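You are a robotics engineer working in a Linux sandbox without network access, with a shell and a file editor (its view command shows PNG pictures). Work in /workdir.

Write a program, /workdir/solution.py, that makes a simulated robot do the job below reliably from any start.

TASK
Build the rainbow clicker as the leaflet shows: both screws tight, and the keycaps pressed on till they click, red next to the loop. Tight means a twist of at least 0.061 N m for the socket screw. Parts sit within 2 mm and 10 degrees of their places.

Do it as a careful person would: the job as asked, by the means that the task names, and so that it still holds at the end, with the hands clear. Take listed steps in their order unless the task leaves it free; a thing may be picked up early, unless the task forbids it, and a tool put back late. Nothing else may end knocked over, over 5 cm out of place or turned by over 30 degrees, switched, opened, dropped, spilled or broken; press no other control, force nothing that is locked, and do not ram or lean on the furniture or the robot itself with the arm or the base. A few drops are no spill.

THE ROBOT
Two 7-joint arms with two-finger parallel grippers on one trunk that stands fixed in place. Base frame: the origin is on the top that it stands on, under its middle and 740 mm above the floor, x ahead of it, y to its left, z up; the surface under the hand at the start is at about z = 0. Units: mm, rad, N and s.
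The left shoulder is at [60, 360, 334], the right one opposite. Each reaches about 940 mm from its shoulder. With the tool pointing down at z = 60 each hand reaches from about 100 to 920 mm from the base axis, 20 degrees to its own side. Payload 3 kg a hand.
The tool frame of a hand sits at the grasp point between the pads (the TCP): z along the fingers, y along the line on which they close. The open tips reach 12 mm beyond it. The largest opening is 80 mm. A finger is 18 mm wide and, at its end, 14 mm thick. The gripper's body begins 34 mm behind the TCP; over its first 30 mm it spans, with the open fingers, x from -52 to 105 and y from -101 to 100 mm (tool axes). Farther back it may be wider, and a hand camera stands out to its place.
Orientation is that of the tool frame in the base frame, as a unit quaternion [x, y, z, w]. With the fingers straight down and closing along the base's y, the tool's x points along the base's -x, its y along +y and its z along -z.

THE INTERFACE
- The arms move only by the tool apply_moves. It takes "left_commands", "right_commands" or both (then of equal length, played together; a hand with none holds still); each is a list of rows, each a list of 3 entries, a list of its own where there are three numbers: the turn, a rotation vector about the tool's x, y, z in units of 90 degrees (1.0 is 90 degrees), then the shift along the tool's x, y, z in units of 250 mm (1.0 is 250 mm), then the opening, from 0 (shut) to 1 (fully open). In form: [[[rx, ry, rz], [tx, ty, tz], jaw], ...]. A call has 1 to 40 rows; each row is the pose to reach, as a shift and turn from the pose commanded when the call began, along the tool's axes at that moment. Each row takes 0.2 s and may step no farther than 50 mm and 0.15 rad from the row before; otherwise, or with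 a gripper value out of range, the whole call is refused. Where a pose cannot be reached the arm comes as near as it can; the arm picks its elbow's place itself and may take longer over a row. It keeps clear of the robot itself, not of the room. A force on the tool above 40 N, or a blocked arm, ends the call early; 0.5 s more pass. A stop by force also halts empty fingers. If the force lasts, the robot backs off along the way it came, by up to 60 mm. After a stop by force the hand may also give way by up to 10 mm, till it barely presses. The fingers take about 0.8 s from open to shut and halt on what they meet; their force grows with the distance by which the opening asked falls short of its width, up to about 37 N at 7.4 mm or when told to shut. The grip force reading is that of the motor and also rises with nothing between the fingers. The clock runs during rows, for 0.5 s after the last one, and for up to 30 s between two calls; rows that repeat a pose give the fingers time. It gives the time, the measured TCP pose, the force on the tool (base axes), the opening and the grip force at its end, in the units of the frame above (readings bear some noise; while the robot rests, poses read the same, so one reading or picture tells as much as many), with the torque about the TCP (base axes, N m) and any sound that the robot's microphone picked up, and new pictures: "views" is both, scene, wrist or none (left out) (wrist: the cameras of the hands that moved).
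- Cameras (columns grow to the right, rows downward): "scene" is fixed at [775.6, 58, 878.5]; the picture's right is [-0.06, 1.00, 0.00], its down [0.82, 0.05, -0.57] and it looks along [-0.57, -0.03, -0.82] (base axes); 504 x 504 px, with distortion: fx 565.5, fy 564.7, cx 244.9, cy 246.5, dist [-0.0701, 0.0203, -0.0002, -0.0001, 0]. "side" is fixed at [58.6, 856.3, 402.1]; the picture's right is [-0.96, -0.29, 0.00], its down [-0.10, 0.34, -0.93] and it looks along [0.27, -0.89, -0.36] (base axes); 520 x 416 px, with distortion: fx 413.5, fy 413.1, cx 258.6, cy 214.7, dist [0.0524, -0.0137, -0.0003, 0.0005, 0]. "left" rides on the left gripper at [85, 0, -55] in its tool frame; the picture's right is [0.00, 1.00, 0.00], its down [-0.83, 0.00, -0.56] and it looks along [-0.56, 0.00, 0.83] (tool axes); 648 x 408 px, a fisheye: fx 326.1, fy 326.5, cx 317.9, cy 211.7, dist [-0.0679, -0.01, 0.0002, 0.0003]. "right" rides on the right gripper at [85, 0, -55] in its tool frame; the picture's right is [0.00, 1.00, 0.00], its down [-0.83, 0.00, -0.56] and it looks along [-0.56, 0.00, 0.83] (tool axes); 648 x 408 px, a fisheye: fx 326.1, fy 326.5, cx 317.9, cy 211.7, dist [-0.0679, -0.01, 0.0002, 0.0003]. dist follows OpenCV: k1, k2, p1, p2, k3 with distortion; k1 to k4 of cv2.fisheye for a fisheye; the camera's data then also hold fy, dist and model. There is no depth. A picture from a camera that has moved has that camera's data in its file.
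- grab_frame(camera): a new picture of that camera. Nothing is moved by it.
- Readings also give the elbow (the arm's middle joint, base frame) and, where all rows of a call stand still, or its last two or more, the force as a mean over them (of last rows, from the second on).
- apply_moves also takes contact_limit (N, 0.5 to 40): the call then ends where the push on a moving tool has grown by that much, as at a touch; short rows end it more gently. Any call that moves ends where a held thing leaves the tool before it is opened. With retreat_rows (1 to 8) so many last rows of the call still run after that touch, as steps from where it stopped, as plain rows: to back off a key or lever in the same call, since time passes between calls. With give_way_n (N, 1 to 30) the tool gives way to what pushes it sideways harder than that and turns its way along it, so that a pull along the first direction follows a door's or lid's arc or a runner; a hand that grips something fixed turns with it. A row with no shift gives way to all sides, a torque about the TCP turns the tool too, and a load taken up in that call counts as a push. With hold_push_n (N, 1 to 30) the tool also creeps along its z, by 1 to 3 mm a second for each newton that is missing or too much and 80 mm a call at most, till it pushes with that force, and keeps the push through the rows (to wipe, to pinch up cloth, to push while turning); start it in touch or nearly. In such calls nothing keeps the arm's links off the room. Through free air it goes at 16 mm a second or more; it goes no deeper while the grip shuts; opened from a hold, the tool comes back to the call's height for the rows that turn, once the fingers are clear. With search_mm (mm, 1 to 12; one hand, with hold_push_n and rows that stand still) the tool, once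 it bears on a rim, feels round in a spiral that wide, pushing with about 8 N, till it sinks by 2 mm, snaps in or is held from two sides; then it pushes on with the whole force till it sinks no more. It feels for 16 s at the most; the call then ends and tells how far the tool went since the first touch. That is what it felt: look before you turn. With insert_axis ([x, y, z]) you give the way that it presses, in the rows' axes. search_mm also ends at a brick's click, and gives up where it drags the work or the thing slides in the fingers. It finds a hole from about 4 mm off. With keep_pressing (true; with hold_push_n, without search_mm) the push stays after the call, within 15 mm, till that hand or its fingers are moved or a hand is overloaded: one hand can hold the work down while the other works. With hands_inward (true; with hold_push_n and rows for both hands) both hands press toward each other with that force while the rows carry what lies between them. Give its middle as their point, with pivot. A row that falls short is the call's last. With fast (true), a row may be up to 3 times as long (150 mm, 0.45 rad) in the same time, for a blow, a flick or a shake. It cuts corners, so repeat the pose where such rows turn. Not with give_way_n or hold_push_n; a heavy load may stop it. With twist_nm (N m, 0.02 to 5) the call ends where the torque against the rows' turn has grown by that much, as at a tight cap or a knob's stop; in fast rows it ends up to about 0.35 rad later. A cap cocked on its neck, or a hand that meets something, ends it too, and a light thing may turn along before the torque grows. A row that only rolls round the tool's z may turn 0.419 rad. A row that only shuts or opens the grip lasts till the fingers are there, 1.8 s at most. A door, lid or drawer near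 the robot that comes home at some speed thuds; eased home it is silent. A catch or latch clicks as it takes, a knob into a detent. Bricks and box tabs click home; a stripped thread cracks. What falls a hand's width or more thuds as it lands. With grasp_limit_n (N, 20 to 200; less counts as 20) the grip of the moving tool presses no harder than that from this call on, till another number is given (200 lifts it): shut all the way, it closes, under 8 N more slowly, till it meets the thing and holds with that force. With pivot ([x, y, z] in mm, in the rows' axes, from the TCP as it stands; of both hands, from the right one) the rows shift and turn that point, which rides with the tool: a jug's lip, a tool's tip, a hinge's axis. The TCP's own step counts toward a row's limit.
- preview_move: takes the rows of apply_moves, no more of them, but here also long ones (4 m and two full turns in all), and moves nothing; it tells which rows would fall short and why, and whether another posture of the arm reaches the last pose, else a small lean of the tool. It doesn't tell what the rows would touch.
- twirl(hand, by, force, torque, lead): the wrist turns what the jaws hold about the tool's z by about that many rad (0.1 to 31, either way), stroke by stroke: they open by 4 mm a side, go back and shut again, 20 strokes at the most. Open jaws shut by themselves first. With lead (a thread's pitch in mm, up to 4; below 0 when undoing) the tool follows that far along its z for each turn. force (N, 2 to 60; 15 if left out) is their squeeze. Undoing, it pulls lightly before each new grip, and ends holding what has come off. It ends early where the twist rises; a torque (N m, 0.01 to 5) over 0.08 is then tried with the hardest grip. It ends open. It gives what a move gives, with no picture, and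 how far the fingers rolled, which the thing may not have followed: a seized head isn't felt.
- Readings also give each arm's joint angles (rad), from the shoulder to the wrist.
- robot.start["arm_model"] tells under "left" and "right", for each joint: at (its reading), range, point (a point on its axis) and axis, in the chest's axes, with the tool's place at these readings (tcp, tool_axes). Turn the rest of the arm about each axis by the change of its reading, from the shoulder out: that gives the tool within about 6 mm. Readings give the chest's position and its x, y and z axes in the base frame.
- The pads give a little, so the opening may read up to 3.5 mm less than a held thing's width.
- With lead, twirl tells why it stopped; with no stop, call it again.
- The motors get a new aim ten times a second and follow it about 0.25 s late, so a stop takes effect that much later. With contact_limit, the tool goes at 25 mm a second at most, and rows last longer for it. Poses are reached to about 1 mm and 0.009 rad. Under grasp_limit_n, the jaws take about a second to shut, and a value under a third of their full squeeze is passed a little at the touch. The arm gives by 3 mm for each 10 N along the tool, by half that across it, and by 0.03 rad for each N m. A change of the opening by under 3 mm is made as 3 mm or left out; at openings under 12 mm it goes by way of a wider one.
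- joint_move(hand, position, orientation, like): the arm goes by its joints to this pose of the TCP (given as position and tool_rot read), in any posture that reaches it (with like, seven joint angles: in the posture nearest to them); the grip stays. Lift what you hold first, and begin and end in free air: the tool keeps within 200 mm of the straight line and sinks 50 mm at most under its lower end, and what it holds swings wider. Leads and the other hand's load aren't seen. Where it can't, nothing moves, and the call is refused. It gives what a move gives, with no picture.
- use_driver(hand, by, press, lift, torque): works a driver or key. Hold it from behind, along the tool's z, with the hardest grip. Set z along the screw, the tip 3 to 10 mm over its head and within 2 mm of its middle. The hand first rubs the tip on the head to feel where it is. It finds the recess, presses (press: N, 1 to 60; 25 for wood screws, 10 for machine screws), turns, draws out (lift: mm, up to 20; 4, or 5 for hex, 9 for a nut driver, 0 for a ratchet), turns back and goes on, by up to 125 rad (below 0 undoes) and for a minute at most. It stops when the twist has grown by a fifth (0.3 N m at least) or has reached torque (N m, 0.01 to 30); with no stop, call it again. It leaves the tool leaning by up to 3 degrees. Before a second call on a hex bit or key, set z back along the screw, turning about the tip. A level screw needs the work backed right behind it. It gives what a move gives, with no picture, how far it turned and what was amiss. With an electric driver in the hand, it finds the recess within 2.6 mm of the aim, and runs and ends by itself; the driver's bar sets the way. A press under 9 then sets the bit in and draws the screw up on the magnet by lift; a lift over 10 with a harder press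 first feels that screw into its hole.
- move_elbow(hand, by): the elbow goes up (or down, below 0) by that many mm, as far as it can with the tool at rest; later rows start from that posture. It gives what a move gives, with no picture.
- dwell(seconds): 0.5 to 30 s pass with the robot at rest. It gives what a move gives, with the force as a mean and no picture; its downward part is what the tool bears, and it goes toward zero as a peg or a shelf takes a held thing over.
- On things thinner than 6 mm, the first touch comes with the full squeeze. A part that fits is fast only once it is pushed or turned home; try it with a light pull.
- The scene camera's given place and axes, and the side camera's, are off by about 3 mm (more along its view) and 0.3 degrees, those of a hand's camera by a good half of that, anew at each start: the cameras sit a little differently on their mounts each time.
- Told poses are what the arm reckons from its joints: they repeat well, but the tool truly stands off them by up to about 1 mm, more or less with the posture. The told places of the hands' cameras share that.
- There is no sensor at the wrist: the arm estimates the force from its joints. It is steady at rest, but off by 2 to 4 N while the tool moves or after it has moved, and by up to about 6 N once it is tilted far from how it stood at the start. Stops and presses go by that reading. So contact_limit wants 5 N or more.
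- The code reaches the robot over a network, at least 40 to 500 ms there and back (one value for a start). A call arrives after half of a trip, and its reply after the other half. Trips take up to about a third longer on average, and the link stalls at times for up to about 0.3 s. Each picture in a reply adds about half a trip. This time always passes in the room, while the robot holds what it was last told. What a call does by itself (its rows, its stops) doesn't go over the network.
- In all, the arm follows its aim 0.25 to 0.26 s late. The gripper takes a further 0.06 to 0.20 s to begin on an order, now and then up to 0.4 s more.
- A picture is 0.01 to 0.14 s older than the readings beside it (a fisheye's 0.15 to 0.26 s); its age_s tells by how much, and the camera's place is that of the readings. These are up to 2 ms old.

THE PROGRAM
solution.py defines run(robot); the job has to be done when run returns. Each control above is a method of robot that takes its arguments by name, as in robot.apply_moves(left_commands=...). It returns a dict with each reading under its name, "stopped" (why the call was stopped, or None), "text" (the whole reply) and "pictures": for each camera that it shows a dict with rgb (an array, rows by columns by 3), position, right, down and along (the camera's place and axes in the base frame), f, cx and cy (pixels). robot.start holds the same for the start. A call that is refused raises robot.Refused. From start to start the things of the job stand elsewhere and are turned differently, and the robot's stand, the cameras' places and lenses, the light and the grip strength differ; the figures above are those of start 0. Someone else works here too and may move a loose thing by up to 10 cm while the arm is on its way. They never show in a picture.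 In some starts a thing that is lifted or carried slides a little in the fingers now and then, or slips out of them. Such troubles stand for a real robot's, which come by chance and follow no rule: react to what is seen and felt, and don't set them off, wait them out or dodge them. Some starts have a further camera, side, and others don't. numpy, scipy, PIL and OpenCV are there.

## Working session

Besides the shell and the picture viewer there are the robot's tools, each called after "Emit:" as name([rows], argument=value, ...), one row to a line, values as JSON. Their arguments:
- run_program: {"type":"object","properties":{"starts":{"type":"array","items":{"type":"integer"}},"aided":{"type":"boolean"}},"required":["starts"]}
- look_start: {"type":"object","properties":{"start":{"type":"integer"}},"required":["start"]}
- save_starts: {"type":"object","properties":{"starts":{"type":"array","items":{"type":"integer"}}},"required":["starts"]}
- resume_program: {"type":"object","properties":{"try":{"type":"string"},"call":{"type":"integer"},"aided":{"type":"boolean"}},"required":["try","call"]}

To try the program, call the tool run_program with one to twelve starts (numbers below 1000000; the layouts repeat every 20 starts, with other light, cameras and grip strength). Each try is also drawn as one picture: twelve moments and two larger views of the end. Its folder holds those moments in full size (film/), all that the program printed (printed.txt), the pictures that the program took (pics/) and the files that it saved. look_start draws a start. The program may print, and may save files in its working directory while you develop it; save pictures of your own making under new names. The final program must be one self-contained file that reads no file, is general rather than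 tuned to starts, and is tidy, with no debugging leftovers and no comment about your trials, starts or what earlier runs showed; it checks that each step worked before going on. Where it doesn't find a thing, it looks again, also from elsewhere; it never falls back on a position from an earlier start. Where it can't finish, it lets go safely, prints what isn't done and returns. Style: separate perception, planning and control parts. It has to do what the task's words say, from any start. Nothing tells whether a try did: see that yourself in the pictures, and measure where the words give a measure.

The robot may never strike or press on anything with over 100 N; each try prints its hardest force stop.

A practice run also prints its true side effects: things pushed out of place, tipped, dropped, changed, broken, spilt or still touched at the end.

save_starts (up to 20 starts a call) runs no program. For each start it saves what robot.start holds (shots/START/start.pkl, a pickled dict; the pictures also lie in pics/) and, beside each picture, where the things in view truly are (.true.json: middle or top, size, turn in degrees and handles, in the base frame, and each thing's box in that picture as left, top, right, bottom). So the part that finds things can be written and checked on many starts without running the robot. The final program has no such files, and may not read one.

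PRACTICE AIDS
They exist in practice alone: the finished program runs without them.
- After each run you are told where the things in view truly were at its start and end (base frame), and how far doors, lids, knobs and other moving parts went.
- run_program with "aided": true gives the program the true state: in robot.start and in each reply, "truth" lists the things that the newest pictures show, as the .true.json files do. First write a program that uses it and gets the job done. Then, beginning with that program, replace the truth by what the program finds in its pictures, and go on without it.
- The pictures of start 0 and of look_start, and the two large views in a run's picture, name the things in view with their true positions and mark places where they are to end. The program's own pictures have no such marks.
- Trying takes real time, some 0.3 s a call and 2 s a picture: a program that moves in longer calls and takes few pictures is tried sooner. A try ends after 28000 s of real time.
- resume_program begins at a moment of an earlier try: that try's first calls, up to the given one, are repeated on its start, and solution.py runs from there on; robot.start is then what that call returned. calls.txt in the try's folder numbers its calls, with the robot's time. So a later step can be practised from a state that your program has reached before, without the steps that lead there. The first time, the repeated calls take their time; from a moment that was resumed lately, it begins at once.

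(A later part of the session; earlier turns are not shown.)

View /workdir/pics/m0.png

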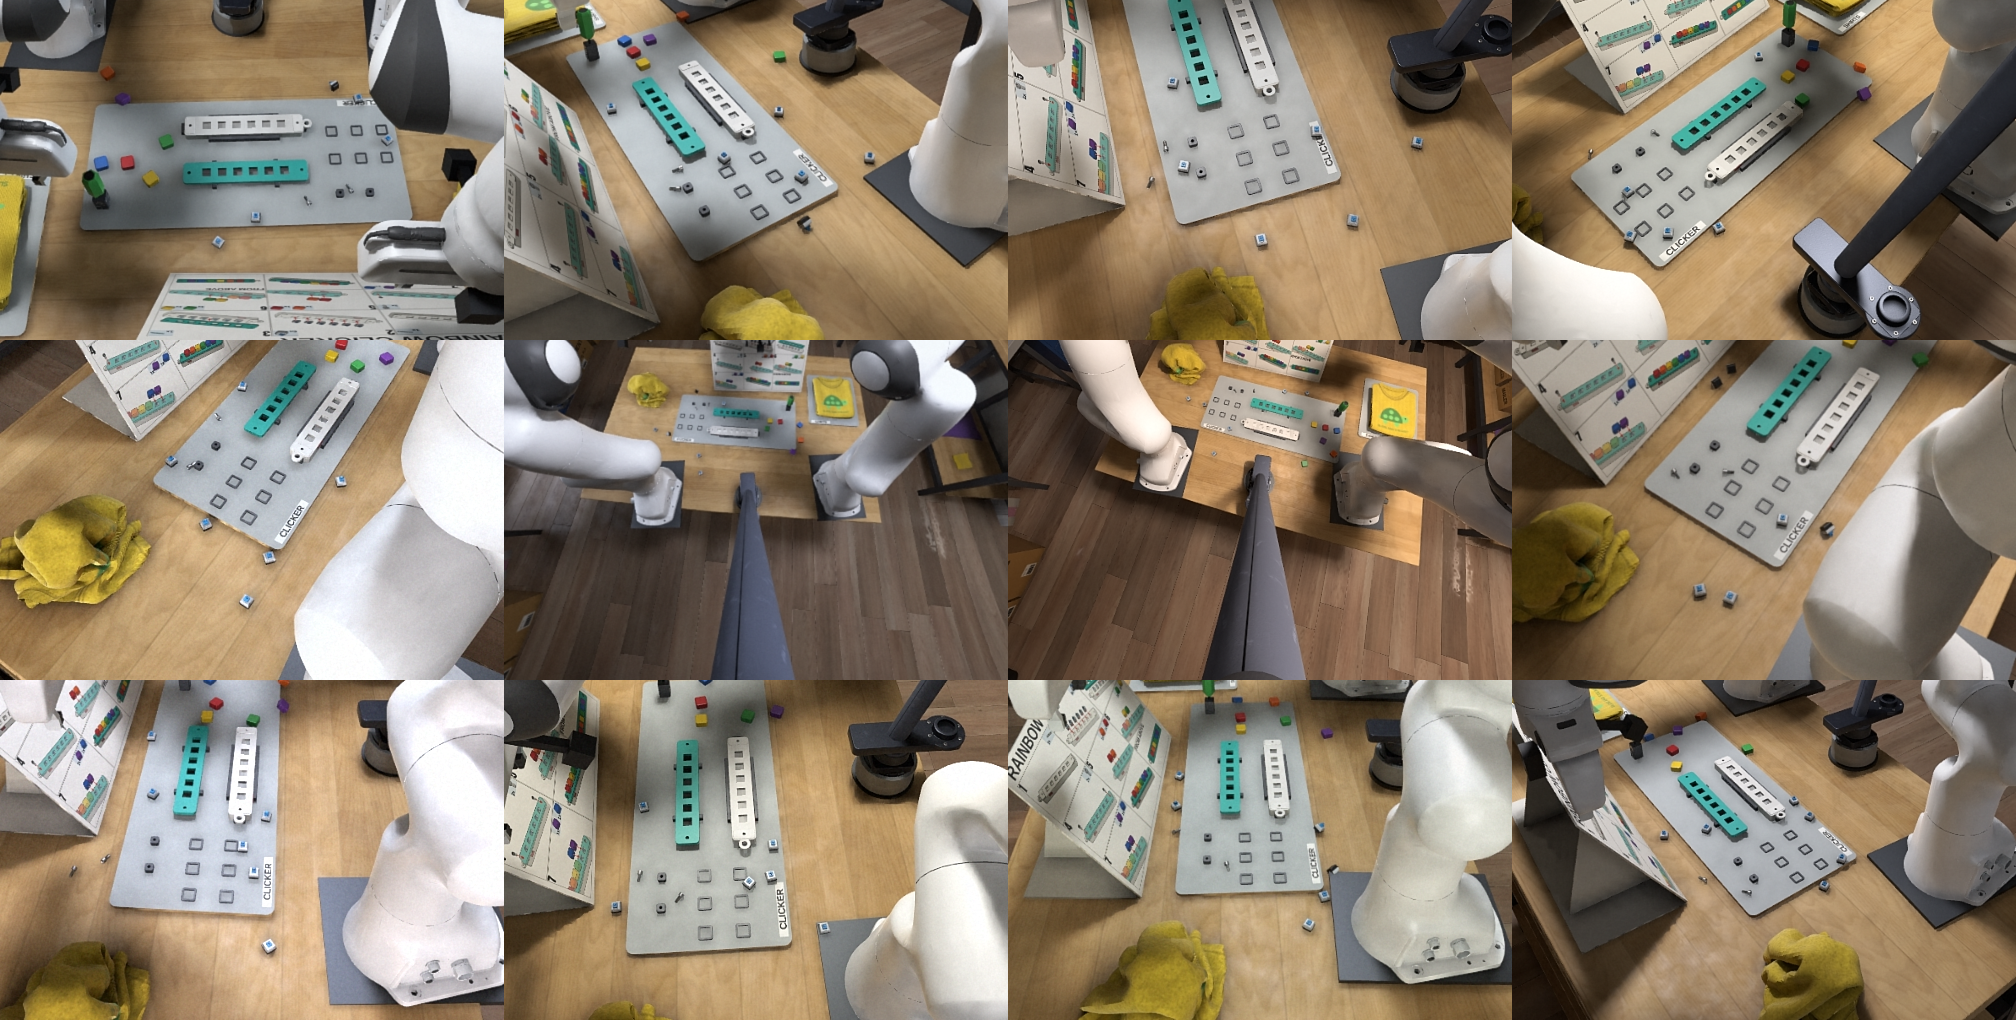

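View /workdir/pics/m1.png

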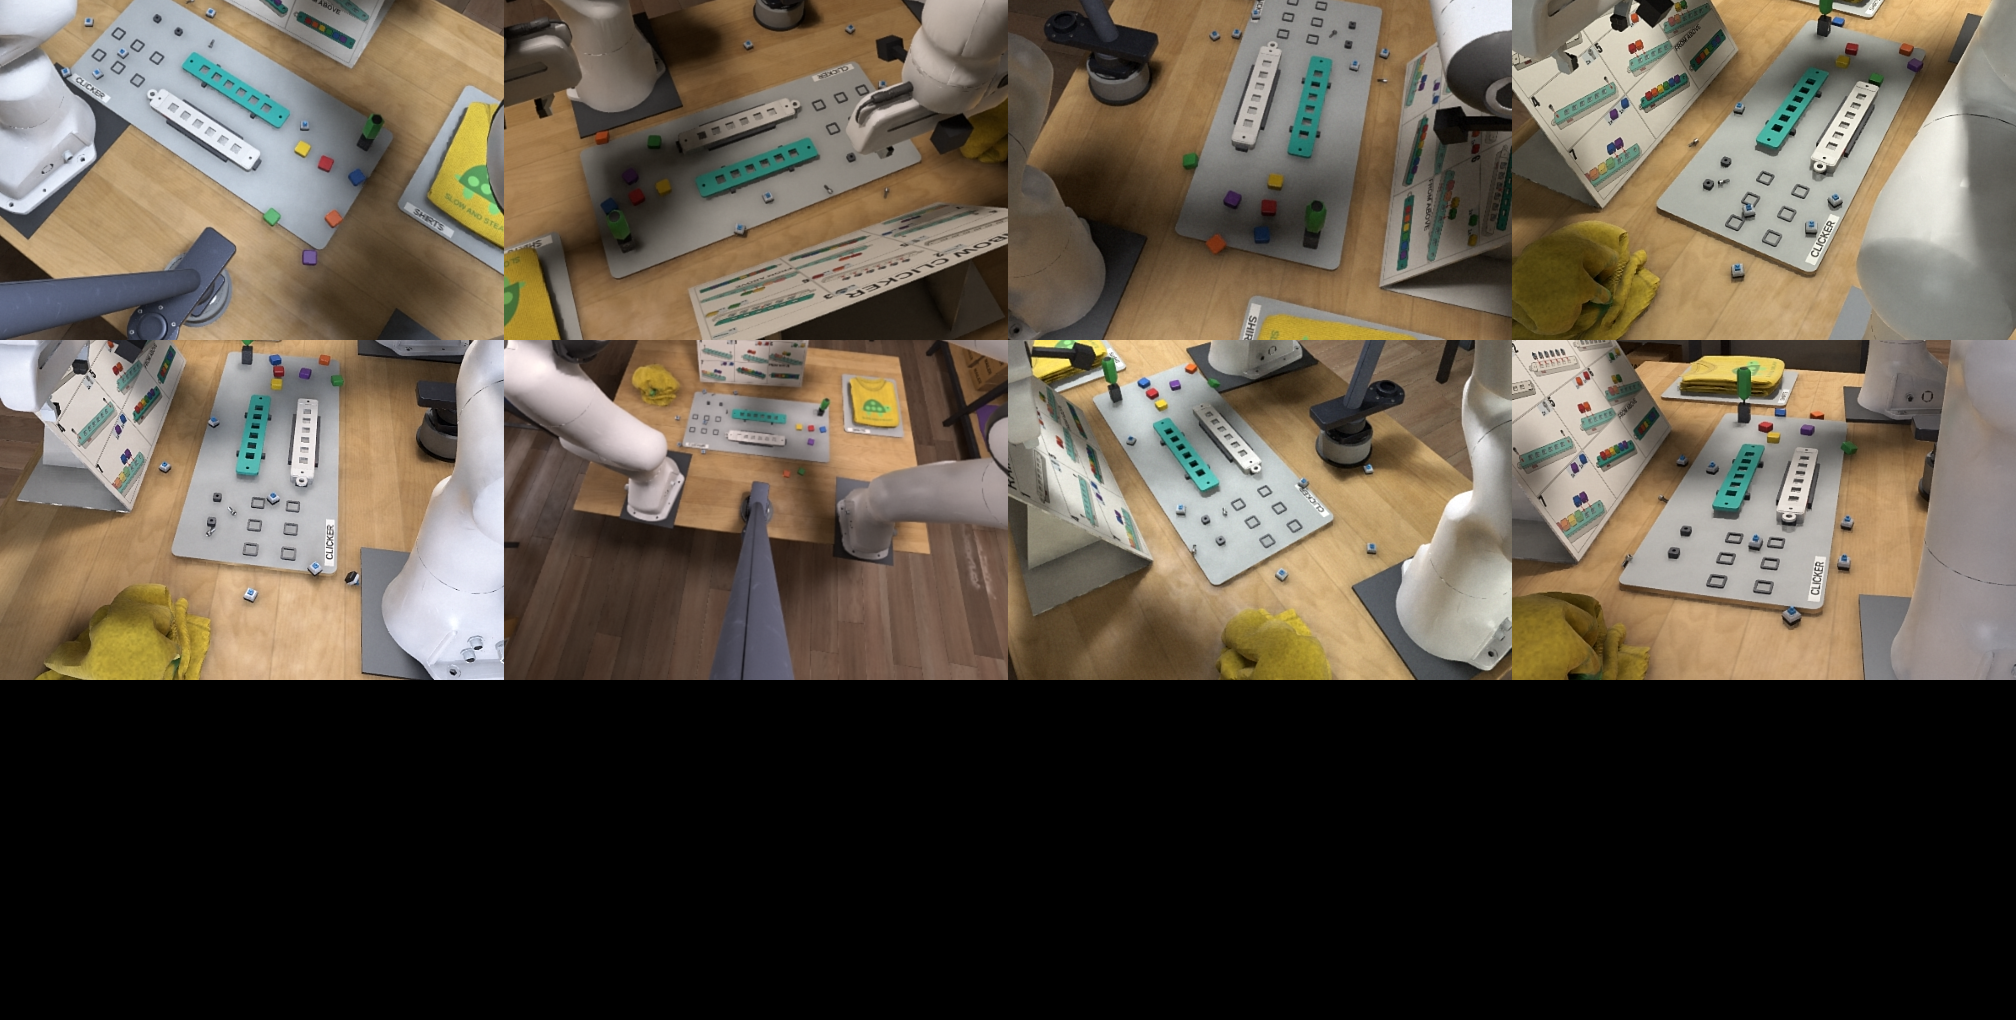

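```bash
cd /workdir; cat > dump.py <<'E'
import json,glob,sys,pickle
for s in range(20):
    seen={}
    for f in sorted(glob.glob(f'shots/{s}/pics/*.true.json')):
        for t in json.load(open(f))['things']:
            seen[(t['name'],tuple(t['centre']) if 'centre' in t else None)]=t
    d=pickle.load(open(f'shots/{s}/start.pkl','rb'))
    print('---',s,'L',d['left_position'],'R',d['right_position'],list(d['pictures']), 'sh',d['arm_model']['left']['point'][0],d['chest position'])
    by={}
    for k,t in sorted(seen.items()):
        by.setdefault(t['name'],[]).append('(%d,%d,%d%s)'%(*t['centre'],(' T%d'%t['tilt'] if t['tilt'] not in (0,80) else '')+(' y%d'%t['yaw'] if t['name'] in ('top plate','clicker leaflet') else '')))
    print('  ',' | '.join(n.split()[-1]+' '+''.join(v) for n,v in by.items()))
E
python3 dump.py
```

```text
--- 0 L [611.9, 253.4, 318.1] R [501.1, -249.5, 265.7] ['scene', 'right', 'left', 'side'] sh [60.0, 360.0, 0.0] [0.1, 0.0, 333.9]
   screwdriver (427,-194,60) | switch (167,190,7 T100)(200,234,17)(205,395,9)(284,280,17)(438,57,17)(480,0,9) | keycap (164,-239,6)(224,-198,12 T23)(310,-105,14)(354,-165,14)(358,-210,14)(382,-122,14) | screw (378,210,11)(403,140,11) | plate (362,36,20 y-85)
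--- 1 L [484.7, 25.7, 298.5] R [466.9, -371.2, 323.4] ['scene', 'right', 'left', 'side'] sh [60.0, 360.0, 0.0] [0.0, -0.2, 334.0]
   leaflet (581,72,127 y-98) | switch (125,240,4)(174,74,4)(240,215,12)(285,281,1 T123)(312,118,12)(405,-86,12) | keycap (76,-53,1)(155,-286,1)(257,-236,9)(300,-260,9)(302,-215,9)(305,-170,9) | screw (380,95,6)(402,126,6) | plate (338,-17,15 y-93)
--- 2 L [485.0, 3.2, 328.2] R [503.1, -463.0, 248.3] ['scene', 'right', 'left', 'side'] sh [60.0, 360.0, 0.0] [-0.1, 0.1, 334.2]
   screwdriver (406,-359,58) | switch (49,98,7)(175,190,7)(191,51,15)(304,190,7)(383,-74,15)(388,66,15) | keycap (196,-377,4)(214,-314,12)(275,-289,12)(346,-275,12)(356,-404,9 T38)(362,-315,12) | screw (410,27,8)(439,76,0) | plate (342,-128,17 y-85)
--- 3 L [485.4, 1.2, 327.9] R [379.1, -393.2, 330.6] ['scene', 'right', 'left', 'side'] sh [60.0, 360.0, 0.0] [-0.1, -0.1, 333.9]
   screwdriver (442,-318,56) | switch (166,235,5)(198,56,5)(237,123,13)(270,170,13)(341,130,13)(444,-240,13) | keycap (239,-326,8 T35)(292,-372,9 T28)(302,-224,10)(364,-246,10)(369,-290,10)(397,-348,10) | screw (417,27,7)(457,137,-1) | plate (374,-89,16 y-84)
--- 4 L [537.5, 150.6, 310.7] R [419.4, -311.6, 298.5] ['scene', 'right', 'left', 'side'] sh [60.0, 360.0, 0.0] [0.0, 0.0, 334.2]
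   screwdriver (371,-300,52) | switch (193,62,1)(240,237,1)(240,312,1)(349,229,1)(428,-57,9)(455,152,9) | keycap (93,-168,-2)(211,-255,6)(255,-208,6)(304,-336,3 T33)(305,-258,6)(310,-213,6) | screw (422,142,3)(436,27,3) | plate (350,-62,11 y-96)
--- 5 L [564.5, 408.7, 286.6] R [543.3, -60.5, 258.7] ['scene', 'right', 'left', 'side'] sh [60.0, 360.0, 0.0] [-0.0, -0.0, 334.1]
   leaflet (582,-71,130 y-94) | switch (101,191,7)(175,202,7)(278,343,5 T100)(302,405,7)(417,96,15)(498,228,4 T123) | keycap (174,-195,9 T21)(226,-238,4)(283,-94,12)(298,-242,4)(314,-155,12)(319,-110,12) | screw (401,227,9)(418,168,9) | plate (362,41,18 y-97)
--- 6 L [656.1, 99.7, 292.9] R [446.8, -351.6, 319.6] ['scene', 'right', 'left', 'side'] sh [60.0, 360.0, 0.0] [-0.2, 0.0, 334.0]
   leaflet (554,14,131 y-95) | switch (73,182,8)(178,142,16)(264,263,8)(278,334,8)(369,-47,16)(381,-139,8) | keycap (89,-155,5)(141,-257,13)(185,-215,13)(234,-266,13)(240,-221,13)(245,-176,13) | screw (341,152,10)(356,77,10) | plate (287,-25,19 y-97)
--- 7 L [491.9, 266.8, 310.6] R [489.4, -208.5, 282.0] ['scene', 'right', 'left', 'side'] sh [60.0, 360.0, 0.0] [0.0, -0.1, 334.0]
   screwdriver (366,-210,60) | switch (179,222,6 T123)(241,243,17)(248,374,9)(288,385,9)(455,25,6 T123)(461,65,6 T123) | keycap (180,-144,14)(239,-241,11 T36)(244,-166,14)(284,-245,12 T24)(290,-170,14)(303,-125,14) | screw (349,209,11)(415,251,11) | plate (339,28,19 y-94)
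--- 8 L [484.4, 195.4, 303.3] R [437.4, -210.0, 245.9] ['scene', 'right', 'left', 'side'] sh [60.0, 360.0, 0.0] [0.1, -0.2, 334.0]
   screwdriver (392,-189,58) | switch (233,154,15)(234,373,7)(254,261,15)(271,213,15)(423,106,15)(442,-34,15) | keycap (189,-209,9 T33)(194,-125,10 T45)(253,-79,12)(325,-129,12)(341,-91,12)(342,-208,12) | screw (483,228,1)(530,253,1) | plate (360,49,18 y-93)
--- 9 L [509.8, 207.6, 309.5] R [508.9, -164.7, 267.8] ['scene', 'right', 'left', 'side'] sh [60.0, 360.0, 0.0] [0.1, -0.1, 334.4]
   screwdriver (385,-214,56) | switch (148,272,5)(210,134,13)(219,187,13)(252,196,13)(417,48,13)(454,217,5) | keycap (172,-152,2)(229,-137,10)(237,-266,2)(306,-242,10)(316,-179,10)(316,-134,10) | screw (360,211,7)(420,171,7) | plate (343,21,16 y-91)
--- 10 L [523.2, 248.1, 326.2] R [615.7, -220.5, 254.7] ['scene', 'right', 'left', 'side'] sh [60.0, 360.0, 0.0] [0.2, -0.1, 334.0]
   screwdriver (397,-194,52) | switch (149,259,-3 T123)(166,164,4 T35)(169,309,1)(196,362,1)(433,114,1)(438,31,1) | keycap (132,-121,-2)(222,-152,6)(248,-230,6)(321,-119,6)(324,-164,6)(336,-238,4 T30) | screw (327,257,2)(423,177,-2 T116) | plate (336,38,11 y-86)
--- 11 L [632.9, 198.4, 313.8] R [573.4, -397.1, 243.8] ['scene', 'right', 'left', 'side'] sh [60.0, 360.0, 0.0] [0.0, 0.1, 334.0]
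   t-shirt (514,-421,32) | switch (200,130,10)(203,77,10)(210,253,10)(269,286,2)(390,64,10)(465,33,2) | keycap (197,-128,-1)(233,-293,3 T23)(307,-259,7)(348,-196,7)(363,-139,7)(375,-273,3 T27) | screw (396,234,4)(447,164,-4) | plate (352,6,13 y-84)
--- 12 L [200.0, 756.3, 265.7] R [563.0, -5.5, 276.4] ['scene', 'right', 'left', 'side'] sh [60.0, 360.0, 0.0] [-0.0, 0.1, 334.0]
   screwdriver (353,-83,59) | switch (150,413,16)(182,366,16)(240,358,16)(254,458,8)(318,16,16)(405,286,8) | keycap (141,-113,5)(157,-30,13)(212,-110,13)(280,-5,13)(282,-50,13)(292,-104,13) | screw (353,243,10)(405,337,2) | plate (300,151,18 y-88)
--- 13 L [483.7, -37.8, 243.5] R [328.3, -497.1, 317.5] ['scene', 'right', 'left', 'side'] sh [60.0, 360.0, 0.0] [-0.0, 0.1, 334.0]
   leaflet (583,-150,128 y-93) | switch (68,-97,4)(104,112,4)(254,100,4)(283,136,4)(389,-191,12)(422,-253,12) | keycap (177,-413,6 T24)(221,-332,9)(270,-387,9)(310,-387,9)(310,-342,9)(311,-432,9) | screw (410,-94,6)(450,-6,-2) | plate (334,-187,15 y-89)
--- 14 L [638.0, 267.5, 276.5] R [591.1, -226.5, 298.7] ['scene', 'right', 'left', 'side'] sh [60.0, 360.0, 0.0] [0.0, -0.0, 334.2]
   leaflet (576,-25,124 y-87) | switch (123,144,1)(160,159,1)(173,260,9)(181,210,9)(382,139,9)(428,191,1) | keycap (175,-124,2 T22)(258,-245,5 T31)(259,-172,6)(312,-124,6)(314,-169,6)(316,-214,6) | screw (329,206,3)(433,130,-5) | plate (329,32,11 y-87)
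--- 15 L [493.6, 263.4, 263.6] R [585.2, -180.7, 255.8] ['scene', 'right', 'left', 'side'] sh [60.0, 360.0, 0.0] [-0.1, -0.0, 333.8]
   screwdriver (394,-235,59) | switch (129,213,8)(222,155,16)(233,212,16)(291,308,8)(319,224,16)(431,43,16) | keycap (206,-202,13)(233,-242,13)(255,-128,13)(325,-199,13)(325,-154,13)(383,-285,5) | screw (377,190,10)(462,136,2) | plate (352,1,19 y-91)
--- 16 L [551.1, 272.8, 261.2] R [518.5, -133.1, 251.4] ['scene', 'right', 'left', 'side'] sh [60.0, 360.0, 0.0] [0.1, -0.1, 334.0]
   screwdriver (393,-187,56) | switch (169,320,2 T123)(224,315,13)(296,194,13)(308,365,5)(424,27,13)(485,145,5) | keycap (203,-138,10)(230,-209,10)(268,-153,10)(322,-108,10)(323,-153,10)(334,-193,10) | screw (357,226,7)(381,271,7) | plate (346,48,15 y-89)
--- 17 L [606.3, 314.5, 311.1] R [492.9, -144.6, 350.8] ['scene', 'right', 'left', 'side'] sh [60.0, 360.0, 0.0] [-0.2, -0.0, 333.9]
   screwdriver (396,-189,58) | switch (170,222,7)(184,317,7)(284,243,15)(289,354,7)(419,277,15)(438,154,7) | keycap (139,-85,4)(155,-136,4)(270,-160,12)(323,-113,12)(325,-158,12)(327,-203,12) | screw (346,170,9)(413,240,9) | plate (341,43,18 y-87)
--- 18 L [522.3, -29.7, 261.5] R [488.5, -398.5, 316.9] ['scene', 'right', 'left', 'side'] sh [60.0, 360.0, 0.0] [-0.1, -0.1, 334.0]
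   leaflet (522,-121,126 y-87) | switch (-5,74,2)(91,219,2)(124,54,10)(245,196,2)(342,13,10)(371,-189,10) | keycap (153,-288,5 T34)(180,-358,7)(234,-317,7)(283,-266,7)(288,-310,7)(293,-355,7) | screw (276,47,4)(350,95,4) | plate (290,-109,13 y-83)
--- 19 L [494.5, 152.8, 324.3] R [463.5, -231.6, 320.0] ['scene', 'right', 'left', 'side'] sh [60.0, 360.0, 0.0] [0.1, 0.0, 333.9]
   screwdriver (352,-226,53) | switch (167,113,2)(173,203,2)(232,304,2)(284,184,10)(375,-10,10)(431,-46,2) | keycap (157,-119,5 T22)(214,-269,-1)(230,-181,7)(285,-262,5 T43)(289,-141,7)(307,-186,7) | screw (432,72,-4)(439,230,1 T38) | plate (326,12,13 y-95)
```

Emit:
look_start(start=19)

```text
time_s: 0.0
left_position: [494.5, 152.8, 324.3]
left_tool_rot: [0.0, 1.0, 0.0, 0.0]
left_contact_force: [0.0, 0.0, 0.0]
left_torque: [-0.01, 0.0, 0.0]
left_grip_width: 79.9
left_finger_force: 0.1
left_joint angles: [0.206, -0.192, 0.23, 2.302, 0.051, 1.026, 0.405]
left_elbow: [73.9, 338.1, 659.9]
right_position: [463.5, -231.6, 320.0]
right_tool_rot: [-0.001, 1.0, -0.001, 0.0]
right_contact_force: [0.0, 0.0, 0.0]
right_torque: [-0.01, 0.0, 0.0]
right_grip_width: 79.9
right_finger_force: 0.1
right_joint angles: [0.007, -0.377, 0.286, 2.484, 0.12, 1.023, 0.211]
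right_elbow: [17.0, -337.1, 656.9]
chest position: [0.1, 0.0, 333.9]
chest axes: [[1.0, -0.0001, 0.0], [0.0001, 1.0, 0.0], [0.0, 0.0, 1.0]]
pictures: runs/002_start19/pics/000_scene.png, runs/002_start19/pics/000_right.png, runs/002_start19/pics/000_left.png, runs/002_start19/pics/000_side.png
```

```bash
cd /workdir; python3 -c "
from PIL import Image
ims=[Image.open(f'runs/002_start19/pics/000_{c}.png') for c in ('scene','side','left','right')]
W=Image.new('RGB',(1296,504+408))
W.paste(ims[0],(0,0));W.paste(ims[1],(648,0));W.paste(ims[2],(0,504));W.paste(ims[3],(648,504))
W=W.resize((1944,1368),Image.LANCZOS);W.save('pics/a.png')"
```

```text
(no output)
```

View /workdir/pics/a.png

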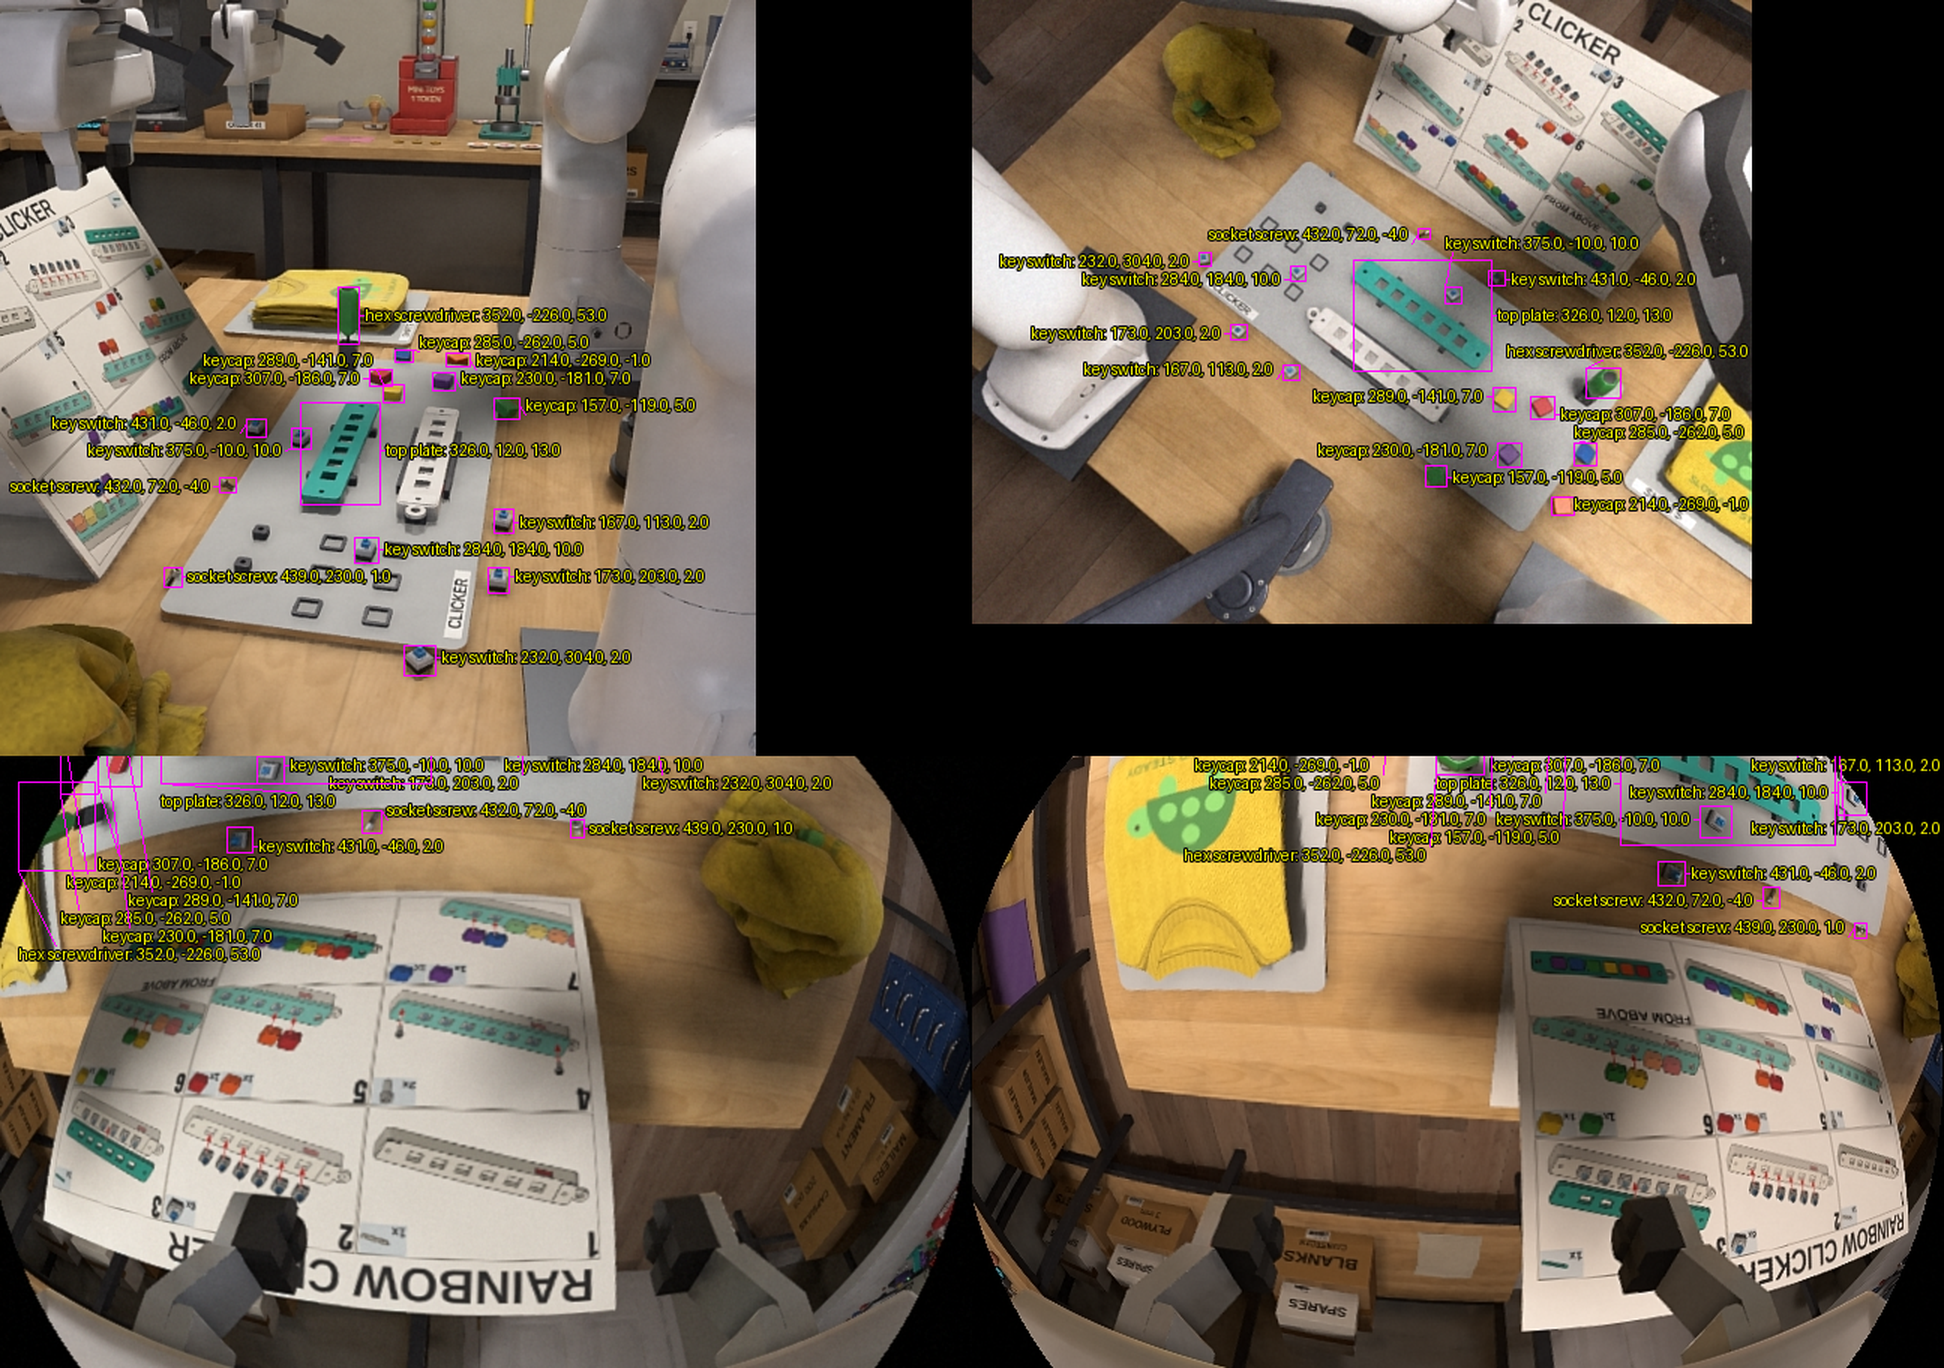

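```bash
mkdir -p /workdir/dev; cd /workdir; cat > dev/lib0.py <<'E'
import numpy as np, cv2, pickle, time
from scipy.spatial.transform import Rotation as Rot

def down(yaw=0.0):
    return Rot.from_euler('z', yaw).as_matrix() @ np.diag([-1., 1., -1.])

class Arm:
    def __init__(s, robot, name, st):
        s.r, s.name, s.st = robot, name, st
    @property
    def p(s): return np.array(s.st['last'][s.name + '_position'], float)
    @property
    def R(s): return Rot.from_quat(s.st['last'][s.name + '_tool_rot']).as_matrix()
    def get(s, k): return s.st['last'][s.name + '_' + k]
    jaw = 1.0
    def rows(s, p, R, step=45., astep=0.14):
        dp = s.R.T @ (np.array(p, float) - s.p)
        rv = Rot.from_matrix(s.R.T @ R).as_rotvec()
        n = max(1, int(np.ceil(max(np.linalg.norm(dp) / step, np.linalg.norm(rv) / astep))))
        return [[list(rv * i / n / (np.pi / 2)), list(dp * i / n / 250), s.jaw] for i in range(1, n + 1)]
    def do(s, rows, **kw):
        r = s.r.apply_moves(**{s.name + '_commands': rows}, **kw)
        s.st['last'] = {**s.st['last'], **r}
        if r['stopped']: print('STOP', s.name, r['stopped'])
        return r
    def move(s, p, R=None, step=45., astep=0.14, fix=0, **kw):
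        R = s.R if R is None else R
        r = s.do(s.rows(p, R, step, astep), **kw)
        for i in range(fix):
            print('   err', np.round(s.p - p, 2), np.round(Rot.from_matrix(s.R.T @ R).as_rotvec(), 4))
            r = s.do(s.rows(p, R))
        return r
    def grip(s, mm, **kw):
        s.jaw = mm / 80
        return s.do([[[0, 0, 0], [0, 0, 0], s.jaw]], **kw)
    def shot(s, tag, cam=None):
        r = s.r.grab_frame(camera=cam or s.name)
        pic = r['pictures'][cam or s.name]
        pickle.dump(dict(pic=pic, p=s.p, R=s.R, truth=r.get('truth'), hand=s.name, width=s.get('grip_width')), open(tag + '.pkl', 'wb'))
        return r

def arms(robot):
    st = {'last': dict(robot.start)}
    return Arm(robot, 'left', st), Arm(robot, 'right', st)
E
cat dev/lib0.py > solution.py; cat >> solution.py <<'E'

def run(robot):
    L, R = arms(robot)
    print([a for a in dir(robot) if not a.startswith('_')])
    print(robot.start.get('truth'))
    r = L.move([380, 200, 330], down(), fix=2); print(r['text']); print(r.keys())
    # leaflet
    Rt = Rot.from_euler('y', -0.35).as_matrix() @ down()
    L.move([440, 240, 170], Rt); r = L.shot('leaf0'); print(r['text'], r.keys())
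    L.move([440, 120, 170], Rt); L.shot('leaf1')
    L.move([440, 10, 170], Rt); L.shot('leaf2')
    L.move([330, 40, 150], down()); L.shot('over')
    L.move([280, 100, 70], down(), fix=2); L.shot('base0')
    L.move([290, -50, 70], down(), fix=2); L.shot('base1')
    L.move([360, -40, 60], down(), fix=2); L.shot('plate0')
    L.move([355, 110, 60], down(), fix=2); L.shot('plate1')
    L.move([378, 210, 45], down(), fix=2); L.shot('screw')
    L.move([300, 280, 45], down(), fix=2); L.shot('sw0')
    L.move([330, 280, 45], down(), fix=2); L.shot('sw1')
    L.grip(20); L.shot('sw2')
    r = L.grip(0); L.shot('sw3'); print(r['text'])
    L.move([380, 300, 250], down())
    R.move([350, -165, 250], down())
    R.move([350, -165, 130], down()); R.shot('cap0')
    R.move([340, -165, 45], down()); R.shot('cap1')
    R.move([250, -190, 45], down()); R.shot('cap2')
    R.move([300, -190, 200], down())
E
```

```text
(no output)
```

Emit:
run_program(starts=[0], aided=true)

```text
start 0: the program ran to its end; ended at 50 s after 52 calls; force stops 0; side effects: none; picture: runs/003_start0/film.png
truly, at the start (base frame, mm): key switch middle [167.0, 190.0, 7.0], turned 40.0 degrees; key switch middle [200.0, 234.0, 17.0], turned 102.0 degrees; key switch middle [284.0, 280.0, 17.0], turned -49.0 degrees; key switch middle [480.0, 0.0, 9.0], turned -30.0 degrees; key switch middle [438.0, 57.0, 17.0], turned -90.0 degrees; key switch middle [205.0, 395.0, 9.0], turned 9.0 degrees; top plate middle [362.0, 36.0, 20.0], turned -85.0 degrees; keycap middle [354.0, -165.0, 14.0], turned -75.0 degrees; keycap middle [164.0, -239.0, 6.0], turned 135.0 degrees; keycap middle [382.0, -122.0, 14.0], turned 134.0 degrees; keycap middle [310.0, -105.0, 14.0], turned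 29.0 degrees; keycap middle [358.0, -210.0, 14.0], turned -68.0 degrees; keycap middle [224.0, -198.0, 12.0], turned -34.0 degrees; socket screw middle [378.0, 210.0, 11.0], turned -95.0 degrees; socket screw middle [403.0, 140.0, 11.0], turned -94.0 degrees; hex screwdriver middle [427.0, -194.0, 60.0], turned -85.0 degrees
truly, at the end (base frame, mm): key switch middle [167.0, 190.0, 7.0], turned 40.0 degrees; key switch middle [200.0, 234.0, 17.0], turned 102.0 degrees; key switch middle [284.0, 280.0, 17.0], turned -49.0 degrees; key switch middle [480.0, 0.0, 9.0], turned -30.0 degrees; key switch middle [438.0, 57.0, 17.0], turned -90.0 degrees; key switch middle [205.0, 395.0, 9.0], turned 9.0 degrees; top plate middle [362.0, 36.0, 20.0], turned -85.0 degrees; keycap middle [354.0, -165.0, 14.0], turned -75.0 degrees; keycap middle [164.0, -239.0, 6.0], turned 135.0 degrees; keycap middle [382.0, -122.0, 14.0], turned 134.0 degrees; keycap middle [310.0, -105.0, 14.0], turned 29.0 degrees; keycap middle [358.0, -210.0, 14.0], turned -68.0 degrees; keycap middle [224.0, -198.0, 12.0], turned -34.0 degrees; socket screw middle [378.0, 210.0, 11.0], turned -95.0 degrees; socket screw middle [403.0, 140.0, 11.0], turned -94.0 degrees; hex screwdriver middle [427.0, -194.0, 60.0], turned -85.0 degrees
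54.1, 373.2, 640.0]
right_position: [501.1, -249.5, 265.6]
right_tool_rot: [0.001, 1.0, 0.0, -0.001]
right_contact_force: [-0.2, 1.1, 1.5]
right_torque: [-0.05, 0.03, -0.08]
right_grip_width: 80.0
right_finger_force: 0.2
right_joint angles: [0.133, -0.19, 0.112, 2.468, 0.028, 0.864, 0.225]
right_elbow: [79.0, -347.9, 660.0]
left joints allow a turn about the tool's z of: [5.061, -2.269]
chest position: [0.1, 0.0, 333.9]
chest axes: [[1.0, 0.0, 0.0], [0.0, 1.0, 0.0], [0.0, 0.0, 1.0]]
dict_keys(['stopped', 'text', 'time_s', 'left_position', 'left_tool_rot', 'left_contact_force', 'left_torque', 'left_grip_width', 'left_finger_force', 'left_joint angles', 'left_elbow', 'right_position', 'right_tool_rot', 'right_contact_force', 'right_torque', 'right_grip_width', 'right_finger_force', 'right_joint angles', 'right_elbow', "left joints allow a turn about the tool's z of", 'chest position', 'chest axes', 'truth', 'pictures'])
taken dict_keys(['stopped', 'text', 'taken', 'truth', 'pictures'])
   err [-1.  -0.5 -0.1] [-0.002  0.004  0.006]
   err [ 0.8 -0.4 -0.3] [-0.002  0.002 -0.006]
   err [-0.2 -0.5 -1.2] [ 0.01   0.    -0.002]
   err [ 0.6  0.3 -0.1] [-0.002  0.002 -0.004]
   err [ 0.  -0.3  0.1] [ 0.    -0.002 -0.006]
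   err [ 0.3 -0.3  0.3] [0.    0.002 0.006]
   err [-1.   0.8  0. ] [-0.008 -0.002  0.004]
   err [ 0.2 -1.1 -0.4] [ 0.006 -0.004  0.004]
   err [-0.7  0.7 -0.8] [-0.006 -0.002  0.002]
   err [ 0.9 -0.1  0.3] [-0.002 -0.002  0.004]
   err [0.  0.3 0.3] [ 0.002 -0.004  0.006]
   err [-0.3  0.   0.1] [-0.006  0.006 -0.006]
   err [-0.6 -0.1 -0.2] [ 0.002  0.    -0.004]
   err [0.4 0.1 0.4] [ 0.002  0.002 -0.004]
time_s: 40.1
left_position: [330.3, 280.2, 45.3]
left_tool_rot: [-0.003, 1.0, -0.004, 0.001]
left_contact_force: [-3.1, -1.0, 2.1]
left_mean force: [-3.16, -1.02, 2.05]
left_torque: [0.07, -0.31, 0.2]
left_grip_width: 0.0
left_finger_force: 27.9
left_joint angles: [-0.367, 0.173, 0.358, 2.95, -1.073, 0.061, 1.065]
left_elbow: [192.0, 380.0, 632.0]
right_position: [501.0, -249.7, 265.6]
right_tool_rot: [0.001, 1.0, 0.0, -0.001]
right_contact_force: [0.8, 2.0, 0.6]
right_mean force: [0.82, 2.02, 0.59]
right_torque: [-0.11, 0.18, -0.1]
right_grip_width: 80.0
right_finger_force: 0.0
right_joint angles: [0.133, -0.19, 0.112, 2.47, 0.028, 0.864, 0.225]
right_elbow: [79.0, -347.9, 660.0]
left joints allow a turn about the tool's z of: [3.491, -1.571]
chest position: [0.1, 0.0, 333.9]
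chest axes: [[1.0, 0.0, 0.0], [0.0, 1.0, 0.0], [0.0, 0.0, 1.0]]
```

```bash
cd /workdir; ls runs/003_start0 runs/003_start0/pics | head -60; head -c 600 runs/003_start0/printed.txt; head -5 runs/003_start0/calls.txt; cat > dev/mont.py <<'E'
import sys,pickle,numpy as np
from PIL import Image
def load(f):
    if f.endswith('.pkl'): return Image.fromarray(pickle.load(open(f,'rb'))['pic']['rgb'])
    return Image.open(f).convert('RGB')
def mont(ims,cols,out,scale=1):
    w=max(i.size[0] for i in ims);h=max(i.size[1] for i in ims)
    W=Image.new('RGB',(w*cols,h*((len(ims)+cols-1)//cols)))
    for k,i in enumerate(ims): W.paste(i,(w*(k%cols),h*(k//cols)))
    if scale!=1: W=W.resize((int(W.size[0]*scale),int(W.size[1]*scale)),Image.BICUBIC)
    W.save(out)
if __name__=='__main__':
    cols=int(sys.argv[1]);scale=float(sys.argv[2]);crop=sys.argv[3]
    ims=[load(f) for f in sys.argv[4:]]
    if crop=='r': ims=[i.rotate(180) for i in ims]
    elif crop!='-': ims=[i.crop(tuple(map(int,crop.split(',')))) for i in ims]
    mont(ims,cols,'/workdir/pics/a.png',scale)
E
python3 dev/mont.py 2 1.5 r runs/003_start0/leaf{0,1,2}.pkl runs/003_start0/over.pkl
```

```text
runs/003_start0:
base0.pkl
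base1.pkl
calls.txt
cap0.pkl
cap1.pkl
cap2.pkl
film
film.png
leaf0.pkl
leaf1.pkl
leaf2.pkl
over.pkl
pics
plate0.pkl
plate1.pkl
printed.txt
screw.pkl
solution.py
sw0.pkl
sw1.pkl
sw2.pkl
sw3.pkl

runs/003_start0/pics:
000_left.json
000_left.png
000_right.json
000_right.png
000_scene.json
000_scene.png
000_side.json
000_side.png
006_left.json
006_left.png
008_left.json
008_left.png
010_left.json
010_left.png
013_left.json
013_left.png
017_left.json
017_left.png
022_left.json
022_left.png
027_left.json
027_left.png
031_left.json
031_left.png
036_left.json
036_left.png
041_left.json
041_left.png
045_left.json
045_left.png
048_left.json
048_left.png
050_left.json
050_left.png
055_right.json
['Refused', 'start']
[{'name': 'key switch', 'centre': [167.0, 190.0, 7.0], 'size': [16.0, 16.0, 19.0], 'yaw': 40.0, 'tilt': 100, 'foot_top_z': [-3.0, 16.0]}, {'name': 'key switch', 'centre': [200.0, 234.0, 17.0], 'size': [16.0, 16.0, 19.0], 'yaw': 102.0, 'tilt': 0, 'foot_top_z': [8.0, 27.0]}, {'name': 'key switch', 'centre': [284.0, 280.0, 17.0], 'size': [16.0, 16.0, 19.0], 'yaw': -49.0, 'tilt': 0, 'foot_top_z': [8.0, 27.0]}, {'name': 'key switch', 'centre': [480.0, 0.0, 9.0], 'size': [16.0, 16.0, 19.0], 'yaw': -30.0, 'tilt': 0, 'foot_top_z': [0.0, 19.0]}, {'name': 'key switch', 'centre': [431 1.9 s apply_moves
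2 2.8 s apply_moves
3 3.8 s apply_moves
4 5.4 s apply_moves
5 5.7 s grab_frame
```

View /workdir/pics/a.png

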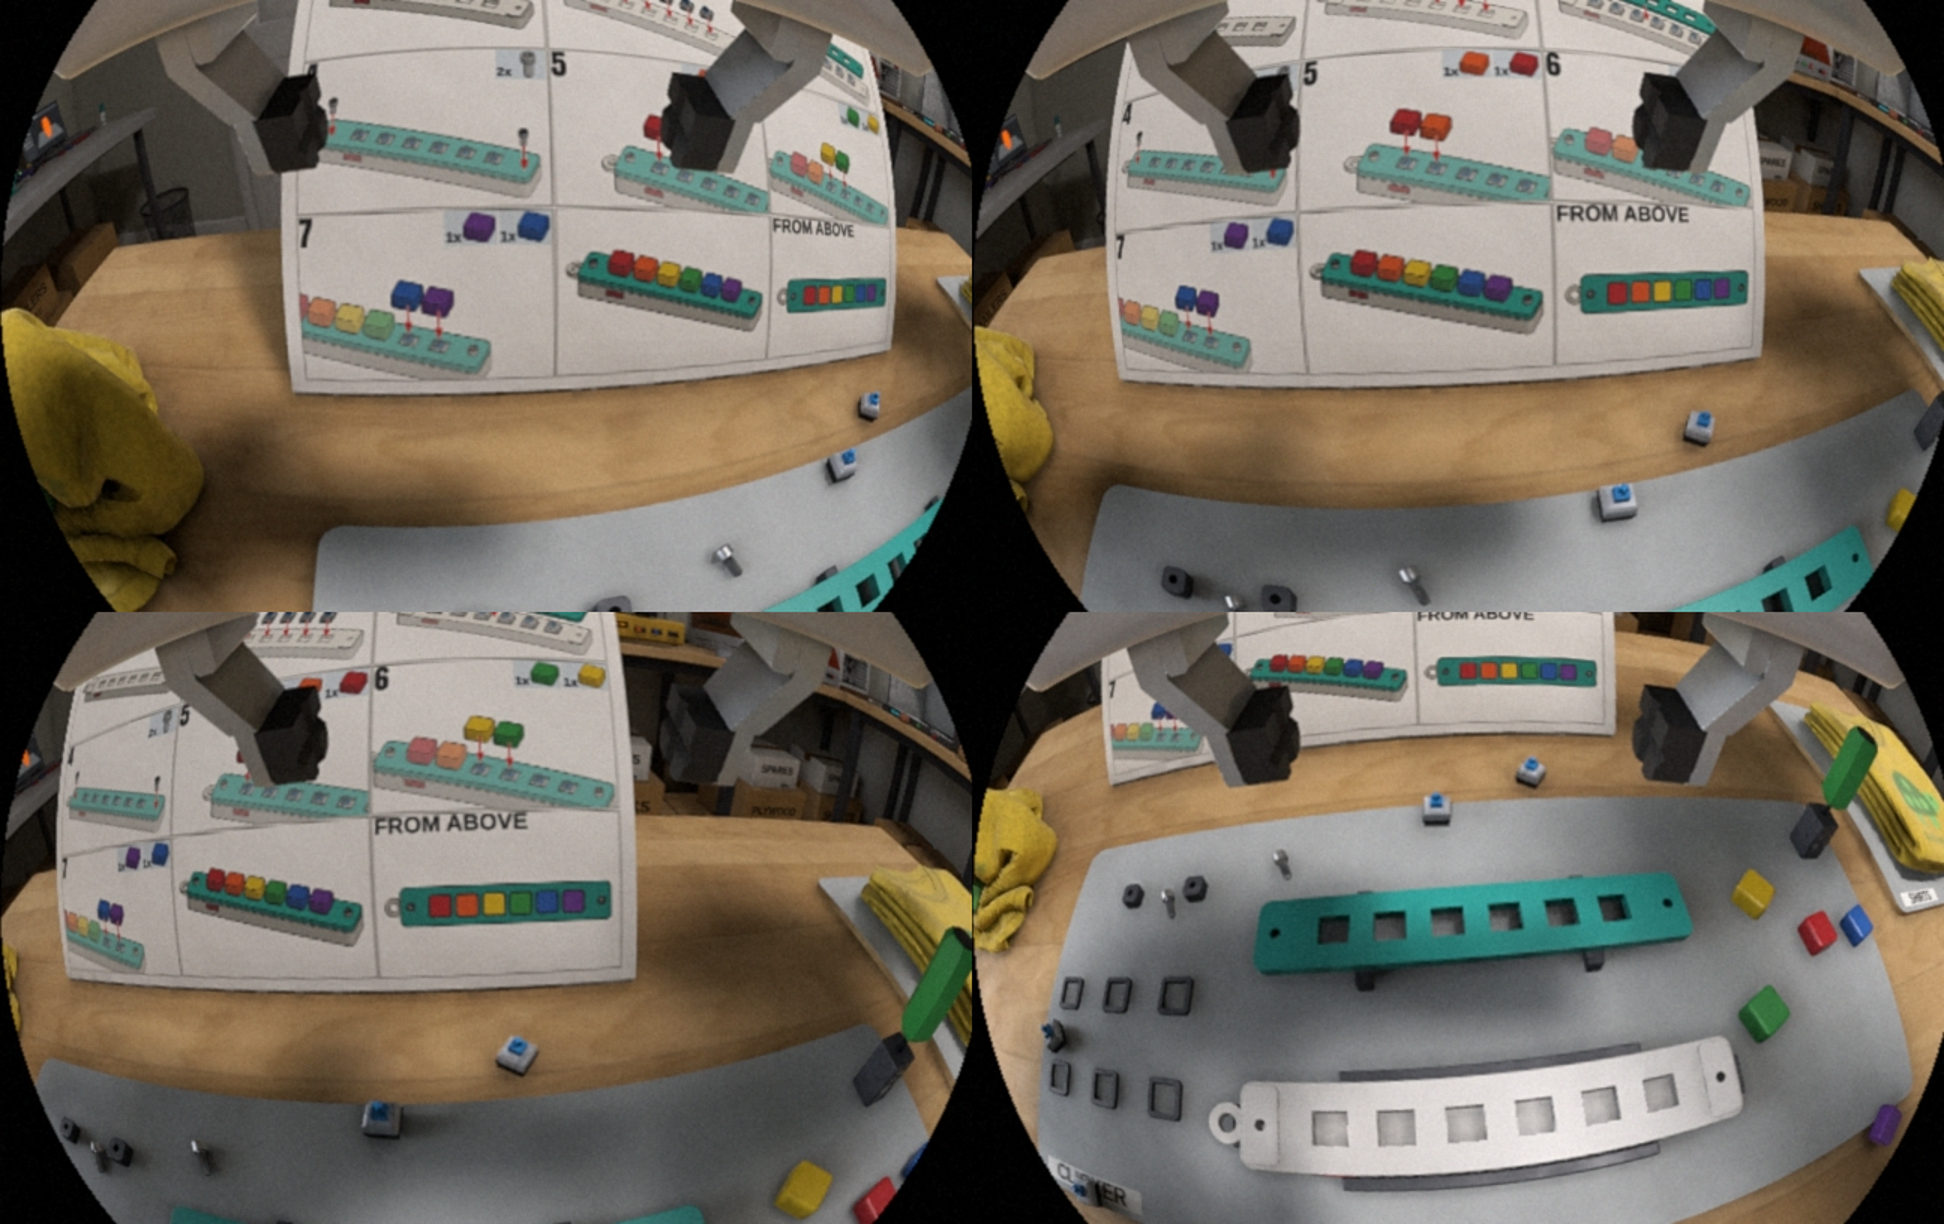

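```bash
cd /workdir; python3 dev/mont.py 2 1.5 r runs/003_start0/{base0,base1,plate1,screw}.pkl; cp pics/a.png pics/b.png;  python3 dev/mont.py 2 1.5 r runs/003_start0/{sw0,sw2,sw3,cap2}.pkl
```

```text
(no output)
```

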